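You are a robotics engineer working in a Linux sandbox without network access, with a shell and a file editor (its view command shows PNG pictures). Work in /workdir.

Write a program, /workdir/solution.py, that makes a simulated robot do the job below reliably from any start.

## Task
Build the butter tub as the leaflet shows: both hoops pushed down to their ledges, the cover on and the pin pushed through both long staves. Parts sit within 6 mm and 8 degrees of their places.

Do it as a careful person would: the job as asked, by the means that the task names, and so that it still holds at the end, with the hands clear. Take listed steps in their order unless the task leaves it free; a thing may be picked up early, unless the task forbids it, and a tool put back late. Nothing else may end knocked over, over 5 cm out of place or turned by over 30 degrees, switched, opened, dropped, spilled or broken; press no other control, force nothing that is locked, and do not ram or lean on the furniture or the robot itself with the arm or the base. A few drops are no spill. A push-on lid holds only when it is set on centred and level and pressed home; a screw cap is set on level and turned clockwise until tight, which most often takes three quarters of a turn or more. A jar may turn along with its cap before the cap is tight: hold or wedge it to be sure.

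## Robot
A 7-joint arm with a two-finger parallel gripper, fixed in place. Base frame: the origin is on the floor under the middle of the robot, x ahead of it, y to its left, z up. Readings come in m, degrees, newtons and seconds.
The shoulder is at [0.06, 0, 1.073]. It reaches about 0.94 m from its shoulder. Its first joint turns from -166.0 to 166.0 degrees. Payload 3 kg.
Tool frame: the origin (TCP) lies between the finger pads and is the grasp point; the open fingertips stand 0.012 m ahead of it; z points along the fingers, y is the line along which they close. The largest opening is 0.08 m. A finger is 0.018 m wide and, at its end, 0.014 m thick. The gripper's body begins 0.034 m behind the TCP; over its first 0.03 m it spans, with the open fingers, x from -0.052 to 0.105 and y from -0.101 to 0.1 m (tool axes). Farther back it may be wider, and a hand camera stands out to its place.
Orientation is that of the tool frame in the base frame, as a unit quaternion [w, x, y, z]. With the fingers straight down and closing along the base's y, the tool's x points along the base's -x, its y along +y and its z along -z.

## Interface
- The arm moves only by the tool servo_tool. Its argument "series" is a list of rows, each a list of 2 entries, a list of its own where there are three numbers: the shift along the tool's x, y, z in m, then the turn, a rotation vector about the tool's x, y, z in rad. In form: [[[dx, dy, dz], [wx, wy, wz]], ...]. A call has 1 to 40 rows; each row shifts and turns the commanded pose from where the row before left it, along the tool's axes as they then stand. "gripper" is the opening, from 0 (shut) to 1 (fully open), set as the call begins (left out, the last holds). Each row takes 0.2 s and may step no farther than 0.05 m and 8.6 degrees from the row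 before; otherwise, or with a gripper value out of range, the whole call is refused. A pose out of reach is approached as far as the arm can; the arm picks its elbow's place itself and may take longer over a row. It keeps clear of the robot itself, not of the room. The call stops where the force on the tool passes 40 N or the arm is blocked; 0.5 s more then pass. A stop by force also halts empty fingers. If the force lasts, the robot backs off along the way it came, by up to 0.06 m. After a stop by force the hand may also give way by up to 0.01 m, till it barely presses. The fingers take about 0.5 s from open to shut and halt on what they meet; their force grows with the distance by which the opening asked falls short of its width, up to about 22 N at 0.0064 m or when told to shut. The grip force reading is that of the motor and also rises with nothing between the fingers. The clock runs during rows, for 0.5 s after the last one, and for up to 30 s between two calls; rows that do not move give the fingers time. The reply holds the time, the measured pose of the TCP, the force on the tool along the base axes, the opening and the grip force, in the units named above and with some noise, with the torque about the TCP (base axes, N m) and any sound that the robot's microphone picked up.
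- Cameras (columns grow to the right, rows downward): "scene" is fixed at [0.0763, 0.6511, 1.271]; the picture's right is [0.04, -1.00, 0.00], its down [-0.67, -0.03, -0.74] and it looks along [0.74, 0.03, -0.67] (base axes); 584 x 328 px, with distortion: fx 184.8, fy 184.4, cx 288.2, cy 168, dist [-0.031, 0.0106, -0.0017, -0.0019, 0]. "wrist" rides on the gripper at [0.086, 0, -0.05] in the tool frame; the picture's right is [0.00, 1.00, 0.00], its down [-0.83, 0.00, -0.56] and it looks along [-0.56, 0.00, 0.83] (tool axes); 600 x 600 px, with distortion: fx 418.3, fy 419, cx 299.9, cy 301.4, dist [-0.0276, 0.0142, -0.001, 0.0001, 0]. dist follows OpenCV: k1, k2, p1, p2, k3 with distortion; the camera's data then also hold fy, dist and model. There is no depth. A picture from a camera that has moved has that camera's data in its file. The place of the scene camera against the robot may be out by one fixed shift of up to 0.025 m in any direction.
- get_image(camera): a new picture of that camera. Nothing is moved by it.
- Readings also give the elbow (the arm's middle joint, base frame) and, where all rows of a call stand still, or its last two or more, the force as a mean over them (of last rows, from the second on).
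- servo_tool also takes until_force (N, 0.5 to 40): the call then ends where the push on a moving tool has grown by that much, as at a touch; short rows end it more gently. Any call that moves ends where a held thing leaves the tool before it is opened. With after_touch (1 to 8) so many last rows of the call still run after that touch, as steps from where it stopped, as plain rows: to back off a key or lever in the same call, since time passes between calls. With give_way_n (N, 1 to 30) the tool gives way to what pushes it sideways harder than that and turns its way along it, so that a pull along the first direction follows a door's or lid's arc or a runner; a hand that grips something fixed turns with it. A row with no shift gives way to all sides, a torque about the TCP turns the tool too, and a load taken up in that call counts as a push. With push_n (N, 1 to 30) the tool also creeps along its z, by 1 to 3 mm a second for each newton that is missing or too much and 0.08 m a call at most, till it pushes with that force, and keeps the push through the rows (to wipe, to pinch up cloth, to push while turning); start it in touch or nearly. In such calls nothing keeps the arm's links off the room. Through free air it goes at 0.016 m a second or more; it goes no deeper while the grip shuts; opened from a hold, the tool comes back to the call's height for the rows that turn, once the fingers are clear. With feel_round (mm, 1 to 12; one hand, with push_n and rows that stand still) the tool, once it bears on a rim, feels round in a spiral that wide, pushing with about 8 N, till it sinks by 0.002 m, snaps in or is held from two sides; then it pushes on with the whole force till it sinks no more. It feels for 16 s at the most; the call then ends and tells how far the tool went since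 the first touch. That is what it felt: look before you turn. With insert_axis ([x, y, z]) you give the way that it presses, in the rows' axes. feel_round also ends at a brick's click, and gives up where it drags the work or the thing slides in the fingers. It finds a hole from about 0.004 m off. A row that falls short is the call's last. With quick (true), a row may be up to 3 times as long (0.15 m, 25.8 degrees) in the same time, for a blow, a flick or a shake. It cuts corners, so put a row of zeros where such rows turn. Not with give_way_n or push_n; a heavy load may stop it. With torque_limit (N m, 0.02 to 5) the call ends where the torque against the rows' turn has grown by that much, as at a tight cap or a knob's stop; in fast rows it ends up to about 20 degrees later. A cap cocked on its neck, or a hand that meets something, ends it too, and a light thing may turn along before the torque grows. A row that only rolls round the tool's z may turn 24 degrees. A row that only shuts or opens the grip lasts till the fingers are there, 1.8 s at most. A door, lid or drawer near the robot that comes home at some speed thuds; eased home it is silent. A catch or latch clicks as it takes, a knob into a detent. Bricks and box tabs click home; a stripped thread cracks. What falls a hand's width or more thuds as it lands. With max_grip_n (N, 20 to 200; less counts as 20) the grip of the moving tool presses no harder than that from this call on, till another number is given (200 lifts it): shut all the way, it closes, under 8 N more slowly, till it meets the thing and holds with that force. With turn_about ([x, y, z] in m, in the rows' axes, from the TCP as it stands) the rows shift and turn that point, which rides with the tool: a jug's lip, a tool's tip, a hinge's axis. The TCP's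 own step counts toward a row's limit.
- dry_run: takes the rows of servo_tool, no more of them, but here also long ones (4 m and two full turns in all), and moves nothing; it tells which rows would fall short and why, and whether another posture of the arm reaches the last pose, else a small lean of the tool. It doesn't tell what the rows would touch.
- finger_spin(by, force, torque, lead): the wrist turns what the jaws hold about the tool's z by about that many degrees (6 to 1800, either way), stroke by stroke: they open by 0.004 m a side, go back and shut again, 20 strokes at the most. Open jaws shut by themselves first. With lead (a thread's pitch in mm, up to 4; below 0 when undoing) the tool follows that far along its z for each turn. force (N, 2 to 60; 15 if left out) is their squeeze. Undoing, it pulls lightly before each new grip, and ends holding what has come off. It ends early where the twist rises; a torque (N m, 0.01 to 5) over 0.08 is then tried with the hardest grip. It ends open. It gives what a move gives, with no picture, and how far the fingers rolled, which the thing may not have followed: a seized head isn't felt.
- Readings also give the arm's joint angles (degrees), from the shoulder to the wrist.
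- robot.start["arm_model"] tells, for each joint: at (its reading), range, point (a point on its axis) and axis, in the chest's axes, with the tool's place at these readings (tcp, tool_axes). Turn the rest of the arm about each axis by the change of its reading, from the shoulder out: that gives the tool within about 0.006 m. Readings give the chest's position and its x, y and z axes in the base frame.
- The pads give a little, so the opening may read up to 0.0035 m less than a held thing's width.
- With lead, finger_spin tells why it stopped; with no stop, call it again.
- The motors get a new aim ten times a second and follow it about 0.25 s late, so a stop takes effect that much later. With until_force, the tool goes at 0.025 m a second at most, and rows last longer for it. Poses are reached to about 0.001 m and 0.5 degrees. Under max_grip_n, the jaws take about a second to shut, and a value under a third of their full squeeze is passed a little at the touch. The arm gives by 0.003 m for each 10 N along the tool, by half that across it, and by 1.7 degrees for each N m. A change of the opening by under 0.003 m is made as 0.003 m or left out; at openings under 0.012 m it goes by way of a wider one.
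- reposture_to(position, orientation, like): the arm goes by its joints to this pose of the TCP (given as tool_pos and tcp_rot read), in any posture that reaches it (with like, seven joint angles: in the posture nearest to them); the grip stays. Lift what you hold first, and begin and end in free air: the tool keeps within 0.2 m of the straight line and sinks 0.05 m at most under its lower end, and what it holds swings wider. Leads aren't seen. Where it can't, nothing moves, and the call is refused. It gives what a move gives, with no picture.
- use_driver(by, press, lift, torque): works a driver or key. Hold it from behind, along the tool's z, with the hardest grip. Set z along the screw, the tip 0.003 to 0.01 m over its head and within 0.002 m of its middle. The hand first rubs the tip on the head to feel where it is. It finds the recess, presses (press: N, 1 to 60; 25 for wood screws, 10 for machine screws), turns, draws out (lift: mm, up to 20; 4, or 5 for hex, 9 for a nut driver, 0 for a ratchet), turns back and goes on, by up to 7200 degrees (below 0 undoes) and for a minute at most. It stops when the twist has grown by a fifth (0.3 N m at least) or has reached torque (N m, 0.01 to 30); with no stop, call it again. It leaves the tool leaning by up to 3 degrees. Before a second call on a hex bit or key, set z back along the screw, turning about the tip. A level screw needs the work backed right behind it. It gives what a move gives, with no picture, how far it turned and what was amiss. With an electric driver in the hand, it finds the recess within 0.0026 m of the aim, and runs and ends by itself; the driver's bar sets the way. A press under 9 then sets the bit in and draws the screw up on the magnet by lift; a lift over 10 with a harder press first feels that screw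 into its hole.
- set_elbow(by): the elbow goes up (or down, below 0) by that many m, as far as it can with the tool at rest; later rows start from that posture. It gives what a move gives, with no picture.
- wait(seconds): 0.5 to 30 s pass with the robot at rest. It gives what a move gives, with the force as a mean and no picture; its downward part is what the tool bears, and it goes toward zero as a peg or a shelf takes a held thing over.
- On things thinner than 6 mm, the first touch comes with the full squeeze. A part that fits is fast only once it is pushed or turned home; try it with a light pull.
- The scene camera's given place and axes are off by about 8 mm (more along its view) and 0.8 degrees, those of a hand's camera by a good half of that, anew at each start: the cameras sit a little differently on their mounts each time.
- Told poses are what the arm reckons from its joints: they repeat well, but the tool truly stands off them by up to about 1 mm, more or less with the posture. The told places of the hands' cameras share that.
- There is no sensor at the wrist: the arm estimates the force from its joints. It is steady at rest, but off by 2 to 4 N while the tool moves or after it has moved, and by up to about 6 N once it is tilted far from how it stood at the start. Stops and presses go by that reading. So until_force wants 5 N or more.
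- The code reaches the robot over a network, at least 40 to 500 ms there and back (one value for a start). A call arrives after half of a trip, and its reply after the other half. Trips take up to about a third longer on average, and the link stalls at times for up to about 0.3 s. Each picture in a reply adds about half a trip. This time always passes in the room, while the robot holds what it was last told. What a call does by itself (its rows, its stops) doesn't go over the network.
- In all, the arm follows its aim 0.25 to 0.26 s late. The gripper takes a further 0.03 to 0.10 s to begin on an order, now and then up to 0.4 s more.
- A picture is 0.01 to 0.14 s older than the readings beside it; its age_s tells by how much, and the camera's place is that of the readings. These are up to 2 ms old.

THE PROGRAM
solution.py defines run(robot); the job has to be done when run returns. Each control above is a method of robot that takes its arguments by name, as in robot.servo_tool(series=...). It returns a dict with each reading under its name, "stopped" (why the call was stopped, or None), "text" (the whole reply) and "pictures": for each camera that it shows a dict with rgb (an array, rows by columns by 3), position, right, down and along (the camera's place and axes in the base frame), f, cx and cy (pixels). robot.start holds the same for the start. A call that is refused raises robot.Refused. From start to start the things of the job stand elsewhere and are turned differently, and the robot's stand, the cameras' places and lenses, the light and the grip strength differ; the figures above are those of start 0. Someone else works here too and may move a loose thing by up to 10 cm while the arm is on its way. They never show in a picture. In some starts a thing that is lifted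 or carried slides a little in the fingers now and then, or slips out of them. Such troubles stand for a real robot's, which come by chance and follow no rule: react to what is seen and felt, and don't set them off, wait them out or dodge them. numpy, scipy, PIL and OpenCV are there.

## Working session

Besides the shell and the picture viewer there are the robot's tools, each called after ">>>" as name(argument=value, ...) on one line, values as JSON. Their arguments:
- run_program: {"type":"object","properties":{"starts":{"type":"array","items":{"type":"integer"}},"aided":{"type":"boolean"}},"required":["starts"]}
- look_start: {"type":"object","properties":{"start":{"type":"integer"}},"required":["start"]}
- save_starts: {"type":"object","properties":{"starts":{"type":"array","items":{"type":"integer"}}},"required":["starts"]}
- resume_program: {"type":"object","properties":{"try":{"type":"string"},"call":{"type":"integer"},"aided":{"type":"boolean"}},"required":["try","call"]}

Start 0 reads:
clock: 0.0
tool_pos: [0.4209, 0.0017, 1.0307]
tcp_rot: [0.0, 0.0, 1.0, 0.0]
force: [0.0, 0.0, 0.0]
moment: [0.0, 0.0, 0.0]
finger_gap: 0.08
finger_force: 0.1
joint angles: [0.9, -30.7, -0.7, 155.1, -0.4, 55.6, 0.6]
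elbow: [-0.0299, -0.002, 1.387]
chest position: [0.0001, -0.0, 1.0731]
chest axes: [[1.0, 0.0002, 0.0], [-0.0002, 1.0, 0.0], [0.0, 0.0, 1.0]]
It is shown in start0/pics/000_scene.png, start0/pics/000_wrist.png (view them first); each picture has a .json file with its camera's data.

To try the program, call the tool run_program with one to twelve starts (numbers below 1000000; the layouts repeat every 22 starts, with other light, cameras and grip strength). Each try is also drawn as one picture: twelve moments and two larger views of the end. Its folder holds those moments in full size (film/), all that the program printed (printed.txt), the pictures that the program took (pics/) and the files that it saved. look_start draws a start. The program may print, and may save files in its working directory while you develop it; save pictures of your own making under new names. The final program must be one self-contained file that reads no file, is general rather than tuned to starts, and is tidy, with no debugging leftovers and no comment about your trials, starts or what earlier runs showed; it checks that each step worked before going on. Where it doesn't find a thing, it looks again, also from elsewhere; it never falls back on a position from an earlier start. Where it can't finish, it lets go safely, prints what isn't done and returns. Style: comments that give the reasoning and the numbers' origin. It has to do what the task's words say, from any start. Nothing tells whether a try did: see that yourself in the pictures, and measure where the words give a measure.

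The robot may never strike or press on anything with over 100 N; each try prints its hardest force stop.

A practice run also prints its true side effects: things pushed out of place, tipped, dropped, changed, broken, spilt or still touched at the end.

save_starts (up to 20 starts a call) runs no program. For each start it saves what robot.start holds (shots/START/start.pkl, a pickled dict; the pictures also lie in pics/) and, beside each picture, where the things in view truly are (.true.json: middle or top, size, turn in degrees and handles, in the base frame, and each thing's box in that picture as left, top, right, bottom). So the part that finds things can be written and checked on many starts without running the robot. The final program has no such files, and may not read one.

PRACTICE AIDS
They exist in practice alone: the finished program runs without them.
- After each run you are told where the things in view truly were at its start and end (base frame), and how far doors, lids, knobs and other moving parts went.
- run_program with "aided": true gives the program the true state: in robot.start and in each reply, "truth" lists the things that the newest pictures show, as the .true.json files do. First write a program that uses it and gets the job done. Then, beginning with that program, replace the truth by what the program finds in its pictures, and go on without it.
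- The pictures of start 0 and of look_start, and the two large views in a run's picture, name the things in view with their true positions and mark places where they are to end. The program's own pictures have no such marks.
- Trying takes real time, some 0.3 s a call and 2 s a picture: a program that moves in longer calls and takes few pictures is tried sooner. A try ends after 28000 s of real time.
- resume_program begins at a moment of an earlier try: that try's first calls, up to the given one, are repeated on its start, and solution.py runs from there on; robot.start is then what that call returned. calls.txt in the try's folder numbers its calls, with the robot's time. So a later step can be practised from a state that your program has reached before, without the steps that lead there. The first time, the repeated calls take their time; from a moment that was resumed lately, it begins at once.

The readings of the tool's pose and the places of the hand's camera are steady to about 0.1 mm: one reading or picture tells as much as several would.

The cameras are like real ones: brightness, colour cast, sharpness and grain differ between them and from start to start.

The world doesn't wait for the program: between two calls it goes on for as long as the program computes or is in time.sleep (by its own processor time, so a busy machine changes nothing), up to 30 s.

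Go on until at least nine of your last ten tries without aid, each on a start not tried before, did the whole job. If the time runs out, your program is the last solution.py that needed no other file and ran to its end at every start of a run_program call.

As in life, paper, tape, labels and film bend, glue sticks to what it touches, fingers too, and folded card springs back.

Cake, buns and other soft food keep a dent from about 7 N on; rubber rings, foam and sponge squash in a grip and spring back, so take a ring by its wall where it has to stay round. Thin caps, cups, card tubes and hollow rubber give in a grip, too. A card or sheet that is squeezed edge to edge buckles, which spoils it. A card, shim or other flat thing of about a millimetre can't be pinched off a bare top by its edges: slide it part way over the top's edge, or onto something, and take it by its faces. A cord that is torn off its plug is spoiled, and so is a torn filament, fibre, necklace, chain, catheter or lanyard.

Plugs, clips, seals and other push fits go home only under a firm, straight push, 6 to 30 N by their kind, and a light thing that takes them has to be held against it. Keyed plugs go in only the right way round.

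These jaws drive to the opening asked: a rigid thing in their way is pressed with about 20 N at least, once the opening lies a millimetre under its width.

```bash
cd /workdir && ls -laR . | head -50 && cat start0/pics/*.json; nproc; free -g; python3 -c "import cv2, scipy, numpy; print(cv2.__version__, scipy.__version__, numpy.__version__)"; python3 --version
```

```text
.:
total 16
drwxr-xr-x  4 agent agent 4096 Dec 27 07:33 .
drwxr-xr-x 22 root  root  4096 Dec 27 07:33 ..
drwxr-xr-x  2 agent agent 4096 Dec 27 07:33 pics
drwxr-xr-x  3 agent agent 4096 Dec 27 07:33 start0

./pics:
total 8
drwxr-xr-x 2 agent agent 4096 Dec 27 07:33 .
drwxr-xr-x 4 agent agent 4096 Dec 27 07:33 ..

./start0:
total 12
drwxr-xr-x 3 agent agent 4096 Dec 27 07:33 .
drwxr-xr-x 4 agent agent 4096 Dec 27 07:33 ..
drwxr-xr-x 2 agent agent 4096 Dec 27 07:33 pics

./start0/pics:
total 840
drwxr-xr-x 2 agent agent   4096 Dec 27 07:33 .
drwxr-xr-x 3 agent agent   4096 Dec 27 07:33 ..
-rw-r--r-- 1 agent agent    274 Jan  1  1970 000_scene.json
-rw-r--r-- 1 agent agent 299848 Jan  1  1970 000_scene.png
-rw-r--r-- 1 agent agent    274 Jan  1  1970 000_wrist.json
-rw-r--r-- 1 agent agent 538672 Jan  1  1970 000_wrist.png
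{"position": [0.0763, 0.6511, 1.271], "right": [0.0433, -0.9991, 0.0], "down": [-0.67, -0.0291, -0.7418], "along": [0.7411, 0.0321, -0.6707], "f": 184.8, "cx": 288.2, "cy": 168.0, "fy": 184.4, "dist": [-0.031, 0.0106, -0.0017, -0.0019, 0], "model": "radial", "age_s": 0.087}{"position": [0.3351, 0.0018, 1.0809], "right": [0.0013, 1.0, 0.0002], "down": [0.8281, -0.0012, 0.5606], "along": [0.5606, -0.0006, -0.8281], "f": 418.3, "cx": 299.9, "cy": 301.4, "fy": 419.0, "dist": [-0.0276, 0.0142, -0.001, 0.0001, 0], "model": "radial", "age_s": 0.027}2
               total        used        free      shared  buff/cache   available
Mem:               3           0           3           0           0           3
Swap:              0           0           0
4.12.0 1.16.1 2.3.5
Python 3.13.15
```

View /workdir/start0/pics/000_scene.png

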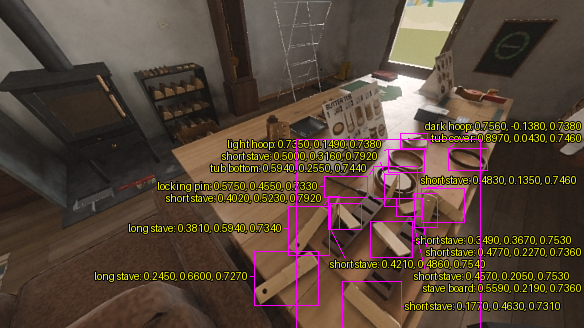

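View /workdir/start0/pics/000_wrist.png

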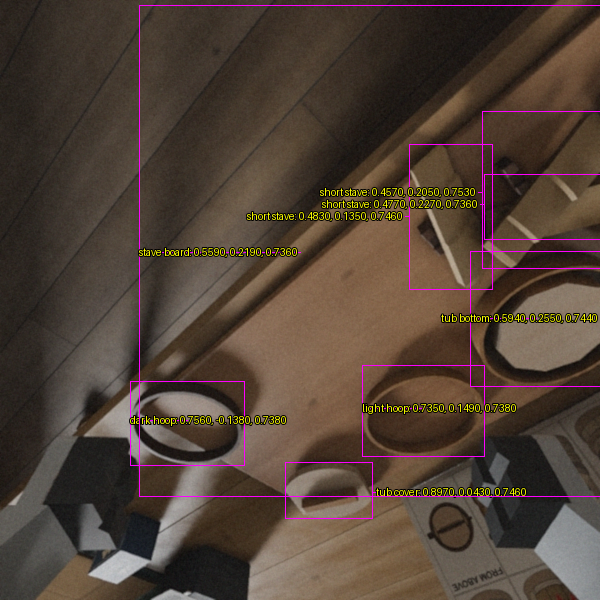

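>>> save_starts(starts=[0,1,2,3,4,5,6,7,8,9,10,11,12,13,14,15,16,17,18,19])

```text
shots/0: start.pkl, pics/000_scene.true.json, pics/000_wrist.true.json
shots/1: start.pkl, pics/000_scene.true.json, pics/000_wrist.true.json
shots/2: start.pkl, pics/000_scene.true.json, pics/000_wrist.true.json
shots/3: start.pkl, pics/000_scene.true.json, pics/000_wrist.true.json
shots/4: start.pkl, pics/000_scene.true.json, pics/000_wrist.true.json
shots/5: start.pkl, pics/000_scene.true.json, pics/000_wrist.true.json
shots/6: start.pkl, pics/000_scene.true.json, pics/000_wrist.true.json
shots/7: start.pkl, pics/000_scene.true.json, pics/000_wrist.true.json
shots/8: start.pkl, pics/000_scene.true.json, pics/000_wrist.true.json
shots/9: start.pkl, pics/000_scene.true.json, pics/000_wrist.true.json
shots/10: start.pkl, pics/000_scene.true.json, pics/000_wrist.true.json
shots/11: start.pkl, pics/000_scene.true.json, pics/000_wrist.true.json
shots/12: start.pkl, pics/000_scene.true.json, pics/000_wrist.true.json
shots/13: start.pkl, pics/000_scene.true.json, pics/000_wrist.true.json
shots/14: start.pkl, pics/000_scene.true.json, pics/000_wrist.true.json
shots/15: start.pkl, pics/000_scene.true.json, pics/000_wrist.true.json
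shots/16: start.pkl, pics/000_scene.true.json, pics/000_wrist.true.json
shots/17: start.pkl, pics/000_scene.true.json, pics/000_wrist.true.json
shots/18: start.pkl, pics/000_scene.true.json, pics/000_wrist.true.json
shots/19: start.pkl, pics/000_scene.true.json, pics/000_wrist.true.json
```

>>> look_start(start=1)

```text
clock: 0.0
tool_pos: [0.4277, 0.3537, 1.057]
tcp_rot: [0.0, 0.001, 1.0, 0.0]
force: [0.0, 0.0, 0.0]
moment: [0.0, 0.0, 0.0]
finger_gap: 0.08
finger_force: 0.0
joint angles: [43.0, -5.4, 0.8, 127.1, 0.1, 58.3, 43.9]
elbow: [0.0971, 0.036, 1.395]
chest position: [-0.0, 0.0001, 1.0731]
chest axes: [[1.0, 0.0, 0.0], [0.0, 1.0, 0.0], [0.0, 0.0, 1.0]]
pictures: runs/002_start1/pics/000_scene.png, runs/002_start1/pics/000_wrist.png
```

```bash
cd /workdir && cat shots/0/pics/000_scene.true.json; echo; ls shots/0/pics; python3 -c "
import pickle
d=pickle.load(open('shots/0/start.pkl','rb'))
for k,v in d.items():
    if k=='pictures':
        for c,p in v.items(): print(c,{a:(b if a!='rgb' else b.shape) for a,b in p.items()})
    else: print(k,':',v)
"
```

```text
{"time_s": 0.0, "things": [{"name": "long stave", "centre": [0.381, 0.594, 0.734], "size": [0.014, 0.042, 0.18], "yaw": 12.0, "tilt": 94, "foot_top_z": [0.72, 0.749], "box": [288, 206, 329, 255]}, {"name": "short stave", "centre": [0.177, 0.463, 0.731], "size": [0.014, 0.042, 0.125], "yaw": -53.0, "tilt": 94, "foot_top_z": [0.712, 0.75], "box": [342, 281, 401, 335]}, {"name": "short stave", "centre": [0.421, 0.486, 0.754], "size": [0.014, 0.042, 0.125], "yaw": -147.0, "tilt": 72, "foot_top_z": [0.727, 0.782], "box": [330, 203, 361, 229]}, {"name": "short stave", "centre": [0.349, 0.367, 0.753], "size": [0.014, 0.042, 0.125], "yaw": -148.0, "tilt": 73, "foot_top_z": [0.727, 0.779], "box": [370, 221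, 412, 257]}, {"name": "short stave", "centre": [0.483, 0.135, 0.746], "size": [0.014, 0.042, 0.125], "yaw": 120.0, "tilt": 90, "foot_top_z": [0.728, 0.764], "box": [421, 188, 464, 222]}, {"name": "long stave", "centre": [0.245, 0.66, 0.727], "size": [0.014, 0.042, 0.18], "yaw": -30.0, "tilt": 90, "foot_top_z": [0.72, 0.734], "box": [254, 251, 318, 305]}, {"name": "short stave", "centre": [0.477, 0.227, 0.736], "size": [0.014, 0.042, 0.125], "yaw": 48.0, "tilt": 93, "foot_top_z": [0.725, 0.748], "box": [396, 198, 422, 216]}, {"name": "short stave", "centre": [0.402, 0.523, 0.792], "size": [0.014, 0.042, 0.125], "yaw": -112.0, "tilt": 0, "foot_top_z": [0.73, 0.855], "box": [328, 196, 339, 229]}, {"name": "short stave", "centre": [0.457, 0.205, 0.753], "size": [0.014, 0.042, 0.125], "yaw": 139.0, "tilt": 74, "foot_top_z": [0.728, 0.777], "box": [414, 193, 437, 227]}, {"name": "short stave", "centre": [0.5, 0.316, 0.792], "size": [0.014, 0.042, 0.125], "yaw": -115.0, "tilt": 0, "foot_top_z": [0.73, 0.855], "box": [384, 174, 399, 206]}, {"name": "light hoop", "centre": [0.735, 0.149, 0.738], "size": [0.142, 0.142, 0.017], "yaw": -45.0, "tilt": 0, "foot_top_z": [0.73, 0.747], "box": [388, 149, 424, 172]}, {"name": "dark hoop", "centre": [0.756, -0.138, 0.738], "size": [0.136, 0.136, 0.017], "yaw": -125.0, "tilt": 0, "foot_top_z": [0.73, 0.747], "box": [448, 148, 487, 170]}, {"name": "tub cover", "centre": [0.897, 0.043, 0.746], "size": [0.107, 0.126, 0.032], "yaw": -67.0, "tilt": 0, "foot_top_z": [0.73, 0.762], "box": [400, 133, 427, 148]}, {"name": "locking pin", "centre": [0.575, 0.455, 0.733], "size": [0.173, 0.019, 0.019], "yaw": -128.0, "tilt": 6, "foot_top_z": [0.715, 0.752], "box": [324, 176, 367, 197]}, {"name": "stave board", "centre": [0.559, 0.219, 0.736], "size":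 [0.86, 0.33, 0.032], "yaw": -45.0, "tilt": 0, "foot_top_z": [0.72, 0.752], "box": [296, 139, 480, 333]}, {"name": "tub bottom", "centre": [0.594, 0.255, 0.744], "size": [0.149, 0.148, 0.028], "yaw": -45.0, "tilt": 0, "foot_top_z": [0.73, 0.758], "box": [373, 166, 417, 198]}]}
000_scene.json
000_scene.png
000_scene.true.json
000_wrist.json
000_wrist.png
000_wrist.true.json
stopped : None
text : clock: 0.0
tool_pos: [0.4209, 0.0017, 1.0307]
tcp_rot: [0.0, 0.0, 1.0, 0.0]
force: [0.0, 0.0, 0.0]
moment: [0.0, 0.0, 0.0]
finger_gap: 0.08
finger_force: 0.1
joint angles: [0.9, -30.7, -0.7, 155.1, -0.4, 55.6, 0.6]
elbow: [-0.0299, -0.002, 1.387]
chest position: [0.0001, -0.0, 1.0731]
chest axes: [[1.0, 0.0002, 0.0], [-0.0002, 1.0, 0.0], [0.0, 0.0, 1.0]]
clock : 0.0
tool_pos : [0.4209, 0.0017, 1.0307]
tcp_rot : [0.0, 0.0, 1.0, 0.0]
force : [0.0, 0.0, 0.0]
moment : [0.0, 0.0, 0.0]
finger_gap : 0.08
finger_force : 0.1
joint angles : [0.9, -30.7, -0.7, 155.1, -0.4, 55.6, 0.6]
elbow : [-0.0299, -0.002, 1.387]
chest position : [0.0001, -0.0, 1.0731]
chest axes : [[1.0, 0.0002, 0.0], [-0.0002, 1.0, 0.0], [0.0, 0.0, 1.0]]
scene {'position': array([0.0763, 0.6511, 1.271 ]), 'right': array([ 0.0433, -0.9991,  0.    ]), 'down': array([-0.67  , -0.0291, -0.7418]), 'along': array([ 0.7411,  0.0321, -0.6707]), 'f': 184.8, 'cx': 288.2, 'cy': 168.0, 'fy': 184.4, 'dist': array([-0.031 ,  0.0106, -0.0017, -0.0019,  0.    ]), 'model': 'radial', 'age_s': 0.087, 'rgb': (328, 584, 3)}
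wrist {'position': array([0.3351, 0.0018, 1.0809]), 'right': array([1.3e-03, 1.0e+00, 2.0e-04]), 'down': array([ 0.8281, -0.0012,  0.5606]), 'along': array([ 5.606e-01, -6.000e-04, -8.281e-01]), 'f': 418.3, 'cx': 299.9, 'cy': 301.4, 'fy': 419.0, 'dist': array([-0.0276,  0.0142, -0.001 ,  0.0001,  0.    ]), 'model': 'radial', 'age_s': 0.027, 'rgb': (600, 600, 3)}
arm_model : {'at': [0.93, -30.67, -0.67, 155.12, -0.42, 55.57, 0.59], 'range': [[-164.0, 164.0], [-99.0, 99.0], [-164.0, 164.0], [6.0, 174.0], [-164.0, 164.0], [-33.0, 179.0], [-209.0, 119.0]], 'point': [[0.06, 0.0, 0.0], [0.06, 0.0, 0.0], [-0.1012, -0.0026, 0.2718], [-0.0302, -0.0024, 0.3139], [0.3331, 0.0007, 0.1647], [0.3331, 0.0007, 0.1647], [0.421, 0.0016, 0.0577]], 'axis': [[0.0, 0.0, 1.0], [-0.0162, 0.9999, 0.0], [-0.5101, -0.0083, 0.8601], [-0.0062, 1.0, 0.0059], [0.8246, 0.0085, -0.5657], [-0.0103, 0.9999, -0.0001], [-0.0003, -0.0001, -1.0]], 'slides': [False, False, False, False, False, False, False], 'tcp': [0.421, 0.0016, -0.0423], 'tool_axes': [[-1.0, 0.0, 0.0003], [0.0, 1.0, -0.0001], [-0.0003, -0.0001, -1.0]]}
```

View /workdir/runs/002_start1/pics/000_scene.png

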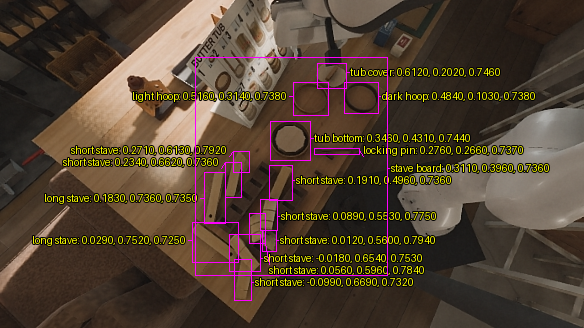

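View /workdir/runs/002_start1/pics/000_wrist.png

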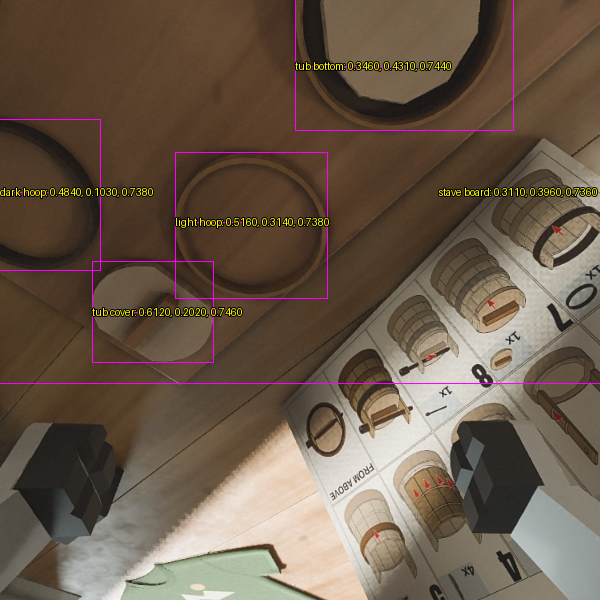

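```bash
cd /workdir && python3 -c "
import json,numpy as np
for s in range(20):
    T={}
    for c in ['scene','wrist']:
        for t in json.load(open(f'shots/{s}/pics/000_{c}.true.json'))['things']:
            T[(t['name'],tuple(t['centre']))]=t
    b=[t for t in T.values() if t['name']=='stave board'][0]
    a=np.radians(b['yaw']);R=np.array([[np.cos(a),np.sin(a)],[-np.sin(a),np.cos(a)]])
    print('START',s,'board',b['centre'],b['yaw'],b['size'],b['foot_top_z'], 'n',len(T))
    if s<7:
      for t in T.values():
        p=R@(np.array(t['centre'][:2])-b['centre'][:2])
        print('   %-12s'%t['name'],np.round(p,3),'z %.3f'%(t['centre'][2]-b['foot_top_z'][0]),'yaw',(t['yaw']-b['yaw']+180)%360-180,'tilt',t['tilt'], [k for k in t if k not in ('name','centre','size','yaw','tilt','foot_top_z','box')])
"
python3 -c "
from PIL import Image
import numpy as np
W=Image.new('RGB',(584*3,328*4))
for s in range(12):
    W.paste(Image.open(f'/workdir/shots/{s}/pics/000_scene.png'),((s%3)*584,(s//3)*328))
W.save('/workdir/pics/m0.png')
"
```

```text
START 0 board [0.559, 0.219, 0.736] -45.0 [0.86, 0.33, 0.032] [0.72, 0.752] n 16
   long stave   [-0.391  0.139] z 0.014 yaw 57.0 tilt 94 []
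   short stave  [-0.443 -0.098] z 0.011 yaw -8.0 tilt 94 []
   short stave  [-0.286  0.091] z 0.034 yaw -102.0 tilt 72 []
   short stave  [-0.253 -0.044] z 0.033 yaw -103.0 tilt 73 []
   short stave  [ 0.006 -0.113] z 0.026 yaw 165.0 tilt 90 []
   long stave   [-0.534  0.09 ] z 0.007 yaw 15.0 tilt 90 []
   short stave  [-0.064 -0.052] z 0.016 yaw 93.0 tilt 93 []
   short stave  [-0.326  0.104] z 0.072 yaw -67.0 tilt 0 []
   short stave  [-0.062 -0.082] z 0.033 yaw -176.0 tilt 74 []
   short stave  [-0.11   0.027] z 0.072 yaw -70.0 tilt 0 []
   light hoop   [0.174 0.075] z 0.018 yaw 0.0 tilt 0 []
   dark hoop    [ 0.392 -0.113] z 0.018 yaw -80.0 tilt 0 []
   tub cover    [0.363 0.115] z 0.026 yaw -22.0 tilt 0 []
   locking pin  [-0.156  0.178] z 0.013 yaw -83.0 tilt 6 []
   stave board  [0. 0.] z 0.016 yaw 0.0 tilt 0 []
   tub bottom   [-0.001  0.05 ] z 0.024 yaw 0.0 tilt 0 []
START 1 board [0.311, 0.396, 0.736] -45.0 [0.86, 0.33, 0.032] [0.72, 0.752] n 16
   long stave   [-0.451  0.052] z 0.005 yaw 33.0 tilt 93 []
   short stave  [-0.156 -0.014] z 0.016 yaw -37.0 tilt 94 []
   short stave  [-0.415 -0.05 ] z 0.033 yaw 145.0 tilt 80 []
   short stave  [-0.243  0.134] z 0.016 yaw -104.0 tilt 94 []
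   short stave  [-0.268 -0.046] z 0.055 yaw 29.0 tilt 48 []
   long stave   [-0.331  0.15 ] z 0.015 yaw -50.0 tilt 92 []
   short stave  [-0.322 -0.039] z 0.064 yaw 55.0 tilt 35 []
   short stave  [-0.327 -0.095] z 0.074 yaw 0.0 tilt 14 []
   short stave  [-0.483 -0.097] z 0.012 yaw -180.0 tilt 95 []
   short stave  [-0.182  0.125] z 0.072 yaw -78.0 tilt 0 []
   light hoop   [0.203 0.087] z 0.018 yaw -6.0 tilt 0 []
   dark hoop    [ 0.33  -0.085] z 0.018 yaw 0.0 tilt 0 []
   tub cover    [0.35  0.076] z 0.026 yaw 0.0 tilt 0 []
   locking pin  [ 0.067 -0.117] z 0.017 yaw 128.0 tilt 2 []
   tub bottom   [0.    0.049] z 0.024 yaw 0.0 tilt 0 []
   stave board  [0. 0.] z 0.016 yaw 0.0 tilt 0 []Traceback (most recent call last):
  File "<string>", line 8, in <module>
    b=[t for t in T.values() if t['name']=='stave board'][0]
      ~~~~~~~~~~~~~~~~~~~~~~~~~~~~~~~~~~~~~~~~~~~~~~~~~~~^^^
IndexError: list index out of range
```

View /workdir/pics/m0.png

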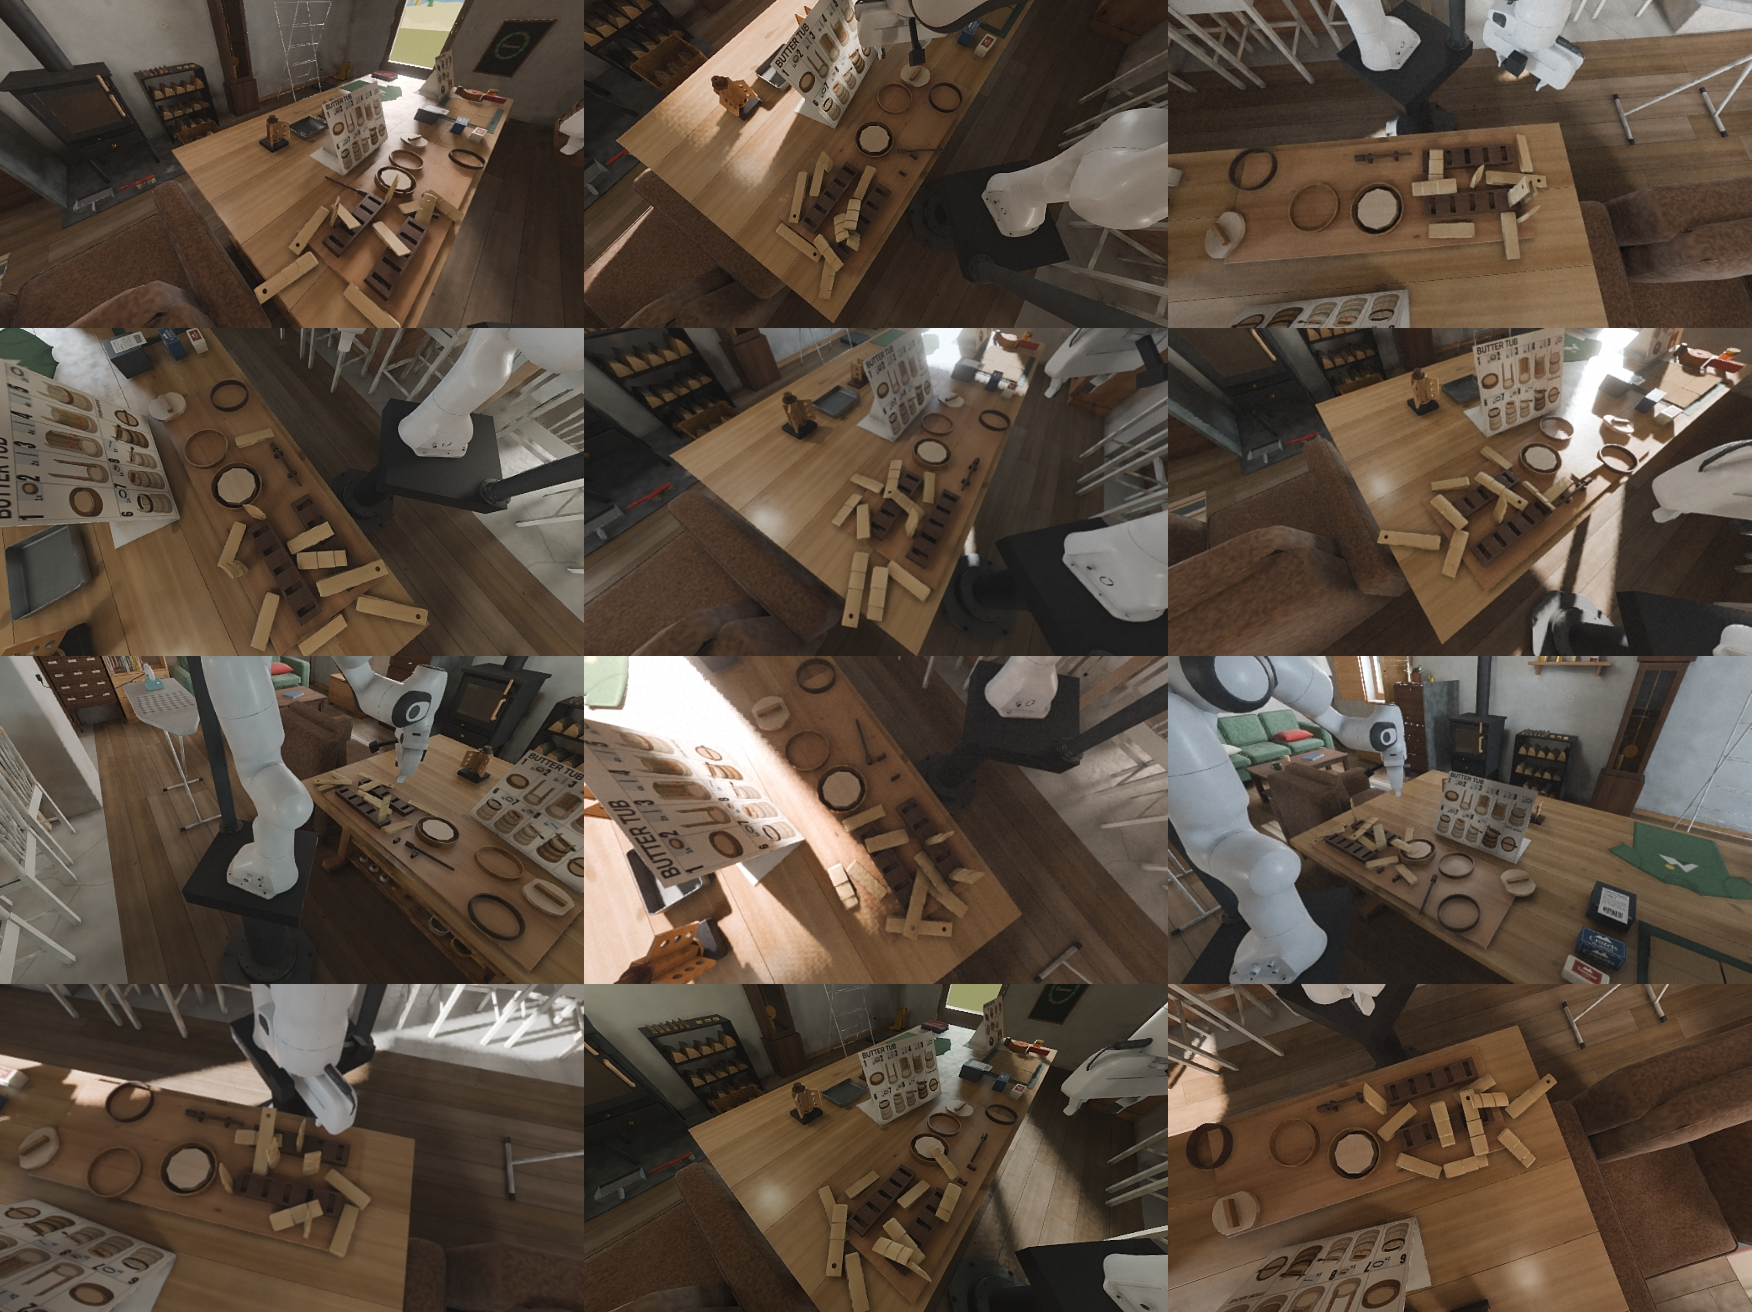

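>>> save_starts(starts=[20,21,22,23,24,25,44,45])

```text
shots/20: start.pkl, pics/000_scene.true.json, pics/000_wrist.true.json
shots/21: start.pkl, pics/000_scene.true.json, pics/000_wrist.true.json
shots/22: start.pkl, pics/000_scene.true.json, pics/000_wrist.true.json
shots/23: start.pkl, pics/000_scene.true.json, pics/000_wrist.true.json
shots/24: start.pkl, pics/000_scene.true.json, pics/000_wrist.true.json
shots/25: start.pkl, pics/000_scene.true.json, pics/000_wrist.true.json
shots/44: start.pkl, pics/000_scene.true.json, pics/000_wrist.true.json
shots/45: start.pkl, pics/000_scene.true.json, pics/000_wrist.true.json
```

```bash
cd /workdir && cat > lsT.py <<'E'
import json,numpy as np,sys,pickle
for s in map(int,sys.argv[1:]):
    T={}
    for c in ['scene','wrist']:
        for t in json.load(open(f'shots/{s}/pics/000_{c}.true.json'))['things']:
            T[(t['name'],tuple(t['centre']))]=t
    b=[t for t in T.values() if t['name']=='tub bottom'][0]
    d=pickle.load(open(f'shots/{s}/start.pkl','rb'))
    a=np.radians(b['yaw']);R=np.array([[np.cos(a),np.sin(a)],[-np.sin(a),np.cos(a)]])
    sh=R@(np.array(d['chest position'][:2])+[0.06,0]-b['centre'][:2])
    print('START',s,'bottom',b['centre'],b['yaw'],'n',len(T),'chest',d['chest position'],'shoulder in tub frame',np.round(sh,2),'tool',d['tool_pos'])
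    for t in T.values():
        p=R@(np.array(t['centre'][:2])-b['centre'][:2])
        if 'stave' in t['name'] and 'board' not in t['name'] or 'pin' in t['name']:
            print('  %s(%.2f,%.2f,%.3f;y%d,t%d)'%(t['name'][:3],*p,t['centre'][2]-b['foot_top_z'][0],(t['yaw']-b['yaw']+180)%360-180,t['tilt']),end='')
    print()
E
python3 lsT.py $(seq 0 23) 44
```

```text
START 0 bottom [0.594, 0.255, 0.744] -45.0 n 16 chest [0.0001, -0.0, 1.0731] shoulder in tub frame [-0.2  -0.56] tool [0.4209, 0.0017, 1.0307]
  lon(-0.39,0.09,0.004;y57,t94)  sho(-0.44,-0.15,0.001;y-8,t94)  sho(-0.29,0.04,0.024;y-102,t72)  sho(-0.25,-0.09,0.023;y-103,t73)  sho(0.01,-0.16,0.016;y165,t90)  lon(-0.53,0.04,-0.003;y15,t90)  sho(-0.06,-0.10,0.006;y93,t93)  sho(-0.33,0.05,0.062;y-67,t0)  sho(-0.06,-0.13,0.023;y-176,t74)  sho(-0.11,-0.02,0.062;y-70,t0)  loc(-0.15,0.13,0.003;y-83,t6)
START 1 bottom [0.346, 0.431, 0.744] -45.0 n 16 chest [-0.0, 0.0001, 1.0731] shoulder in tub frame [ 0.1  -0.51] tool [0.4277, 0.3537, 1.057]
  lon(-0.45,0.00,-0.005;y33,t93)  sho(-0.16,-0.06,0.006;y-37,t94)  sho(-0.42,-0.10,0.023;y145,t80)  sho(-0.24,0.08,0.006;y-104,t94)  sho(-0.27,-0.10,0.045;y29,t48)  lon(-0.33,0.10,0.005;y-50,t92)  sho(-0.32,-0.09,0.054;y55,t35)  sho(-0.33,-0.14,0.064;y0,t14)  sho(-0.48,-0.15,0.002;y-180,t95)  sho(-0.18,0.08,0.062;y-78,t0)  loc(0.07,-0.17,0.007;y128,t2)Traceback (most recent call last):
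  File "/workdir/lsT.py", line 7, in <module>
    b=[t for t in T.values() if t['name']=='tub bottom'][0]
      ~~~~~~~~~~~~~~~~~~~~~~~~~~~~~~~~~~~~~~~~~~~~~~~~~~^^^
IndexError: list index out of range
```

```bash
cd /workdir && for s in $(seq 0 25) 44 45; do python3 -c "
import json
s=$s
print(s,[len(json.load(open(f'shots/{s}/pics/000_{c}.true.json'))['things']) for c in ['scene','wrist']], sorted(set(t['name'] for c in ['scene','wrist'] for t in json.load(open(f'shots/{s}/pics/000_{c}.true.json'))['things'])))"; done; cat shots/2/pics/000_scene.true.json
```

```text
0 [16, 16] ['dark hoop', 'light hoop', 'locking pin', 'long stave', 'short stave', 'stave board', 'tub bottom', 'tub cover']
1 [16, 16] ['dark hoop', 'light hoop', 'locking pin', 'long stave', 'short stave', 'stave board', 'tub bottom', 'tub cover']
2 [14, 14] ['dark hoop', 'light hoop', 'locking pin', 'long stave', 'short stave', 'tub cover']
3 [16, 16] ['dark hoop', 'light hoop', 'locking pin', 'long stave', 'short stave', 'stave board', 'tub bottom', 'tub cover']
4 [16, 16] ['dark hoop', 'light hoop', 'locking pin', 'long stave', 'short stave', 'stave board', 'tub bottom', 'tub cover']
5 [15, 15] ['dark hoop', 'light hoop', 'locking pin', 'long stave', 'short stave', 'stave board', 'tub cover']
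6 [16, 16] ['dark hoop', 'light hoop', 'locking pin', 'long stave', 'short stave', 'stave board', 'tub bottom', 'tub cover']
7 [14, 14] ['dark hoop', 'light hoop', 'locking pin', 'long stave', 'short stave', 'tub cover']
8 [16, 16] ['dark hoop', 'light hoop', 'locking pin', 'long stave', 'short stave', 'stave board', 'tub bottom', 'tub cover']
9 [16, 16] ['dark hoop', 'light hoop', 'locking pin', 'long stave', 'short stave', 'stave board', 'tub bottom', 'tub cover']
10 [16, 16] ['dark hoop', 'light hoop', 'locking pin', 'long stave', 'short stave', 'stave board', 'tub bottom', 'tub cover']
11 [16, 16] ['dark hoop', 'light hoop', 'locking pin', 'long stave', 'short stave', 'stave board', 'tub bottom', 'tub cover']
12 [16, 16] ['dark hoop', 'light hoop', 'locking pin', 'long stave', 'short stave', 'stave board', 'tub bottom', 'tub cover']
13 [16, 16] ['dark hoop', 'light hoop', 'locking pin', 'long stave', 'short stave', 'stave board', 'tub bottom', 'tub cover']
14 [16, 16] ['dark hoop', 'light hoop', 'locking pin', 'long stave', 'short stave', 'stave board', 'tub bottom', 'tub cover']
15 [15, 15] ['dark hoop', 'light hoop', 'locking pin', 'long stave', 'short stave', 'stave board', 'tub cover']
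16 [16, 16] ['dark hoop', 'light hoop', 'locking pin', 'long stave', 'short stave', 'stave board', 'tub bottom', 'tub cover']
17 [16, 16] ['dark hoop', 'light hoop', 'locking pin', 'long stave', 'short stave', 'stave board', 'tub bottom', 'tub cover']
18 [14, 14] ['dark hoop', 'light hoop', 'locking pin', 'long stave', 'short stave', 'tub cover']
19 [16, 16] ['dark hoop', 'light hoop', 'locking pin', 'long stave', 'short stave', 'stave board', 'tub bottom', 'tub cover']
20 [16, 16] ['dark hoop', 'light hoop', 'locking pin', 'long stave', 'short stave', 'stave board', 'tub bottom', 'tub cover']
21 [16, 16] ['dark hoop', 'light hoop', 'locking pin', 'long stave', 'short stave', 'stave board', 'tub bottom', 'tub cover']
22 [16, 16] ['dark hoop', 'light hoop', 'locking pin', 'long stave', 'short stave', 'stave board', 'tub bottom', 'tub cover']
23 [16, 16] ['dark hoop', 'light hoop', 'locking pin', 'long stave', 'short stave', 'stave board', 'tub bottom', 'tub cover']
24 [16, 16] ['dark hoop', 'light hoop', 'locking pin', 'long stave', 'short stave', 'stave board', 'tub bottom', 'tub cover']
25 [16, 16] ['dark hoop', 'light hoop', 'locking pin', 'long stave', 'short stave', 'stave board', 'tub bottom', 'tub cover']
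44 [14, 14] ['dark hoop', 'light hoop', 'locking pin', 'long stave', 'short stave', 'tub cover']
45 [16, 16] ['dark hoop', 'light hoop', 'locking pin', 'long stave', 'short stave', 'stave board', 'tub bottom', 'tub cover']
{"time_s": 0.0, "things": [{"name": "long stave", "centre": [0.191, 0.665, 0.82], "size": [0.014, 0.042, 0.18], "yaw": -45.0, "tilt": 0, "foot_top_z": [0.73, 0.91], "box": [339, 176, 362, 207]}, {"name": "short stave", "centre": [0.363, 0.591, 0.736], "size": [0.014, 0.042, 0.125], "yaw": 84.0, "tilt": 94, "foot_top_z": [0.723, 0.749], "box": [260, 222, 307, 238]}, {"name": "short stave", "centre": [0.046, 0.61, 0.732], "size": [0.014, 0.042, 0.125], "yaw": -37.0, "tilt": 94, "foot_top_z": [0.712, 0.752], "box": [347, 134, 365, 173]}, {"name": "short stave", "centre": [0.265, 0.449, 0.756], "size": [0.014, 0.042, 0.125], "yaw": 45.0, "tilt": 70, "foot_top_z": [0.728, 0.785], "box": [260, 149, 276, 181]}, {"name": "short stave", "centre": [0.165, 0.686, 0.792], "size": [0.014, 0.042, 0.125], "yaw": -34.0, "tilt": 0, "foot_top_z": [0.73, 0.855], "box": [352, 181, 370, 205]}, {"name": "long stave", "centre": [0.13, 0.641, 0.734], "size": [0.014, 0.042, 0.18], "yaw": -6.0, "tilt": 94, "foot_top_z": [0.72, 0.749], "box": [317, 170, 379, 188]}, {"name": "short stave", "centre": [0.269, 0.724, 0.736], "size": [0.014, 0.042, 0.125], "yaw": -104.0, "tilt": 97, "foot_top_z": [0.719, 0.752], "box": [333, 212, 352, 260]}, {"name": "short stave", "centre": [0.213, 0.554, 0.792], "size": [0.014, 0.042, 0.125], "yaw": -88.0, "tilt": 0, "foot_top_z": [0.73, 0.855], "box": [302, 165, 316, 188]}, {"name": "short stave", "centre": [0.209, 0.723, 0.792], "size": [0.014, 0.042, 0.125], "yaw": 76.0, "tilt": 0, "foot_top_z": [0.73, 0.855], "box": [349, 205, 372, 223]}, {"name":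 "short stave", "centre": [0.305, 0.478, 0.754], "size": [0.014, 0.042, 0.125], "yaw": 58.0, "tilt": 86, "foot_top_z": [0.736, 0.772], "box": [244, 178, 289, 196]}, {"name": "light hoop", "centre": [0.571, 0.25, 0.738], "size": [0.142, 0.142, 0.017], "yaw": -22.0, "tilt": 0, "foot_top_z": [0.73, 0.747], "box": [120, 183, 172, 233]}, {"name": "dark hoop", "centre": [0.617, 0.008, 0.738], "size": [0.136, 0.136, 0.017], "yaw": 95.0, "tilt": 0, "foot_top_z": [0.73, 0.747], "box": [60, 147, 109, 191]}, {"name": "tub cover", "centre": [0.784, 0.115, 0.746], "size": [0.107, 0.126, 0.032], "yaw": 91.0, "tilt": 12, "foot_top_z": [0.713, 0.778], "box": [36, 211, 77, 258]}, {"name": "locking pin", "centre": [0.33, 0.292, 0.747], "size": [0.173, 0.019, 0.019], "yaw": -45.0, "tilt": 0, "foot_top_z": [0.737, 0.756], "box": [186, 152, 244, 161]}]}
```

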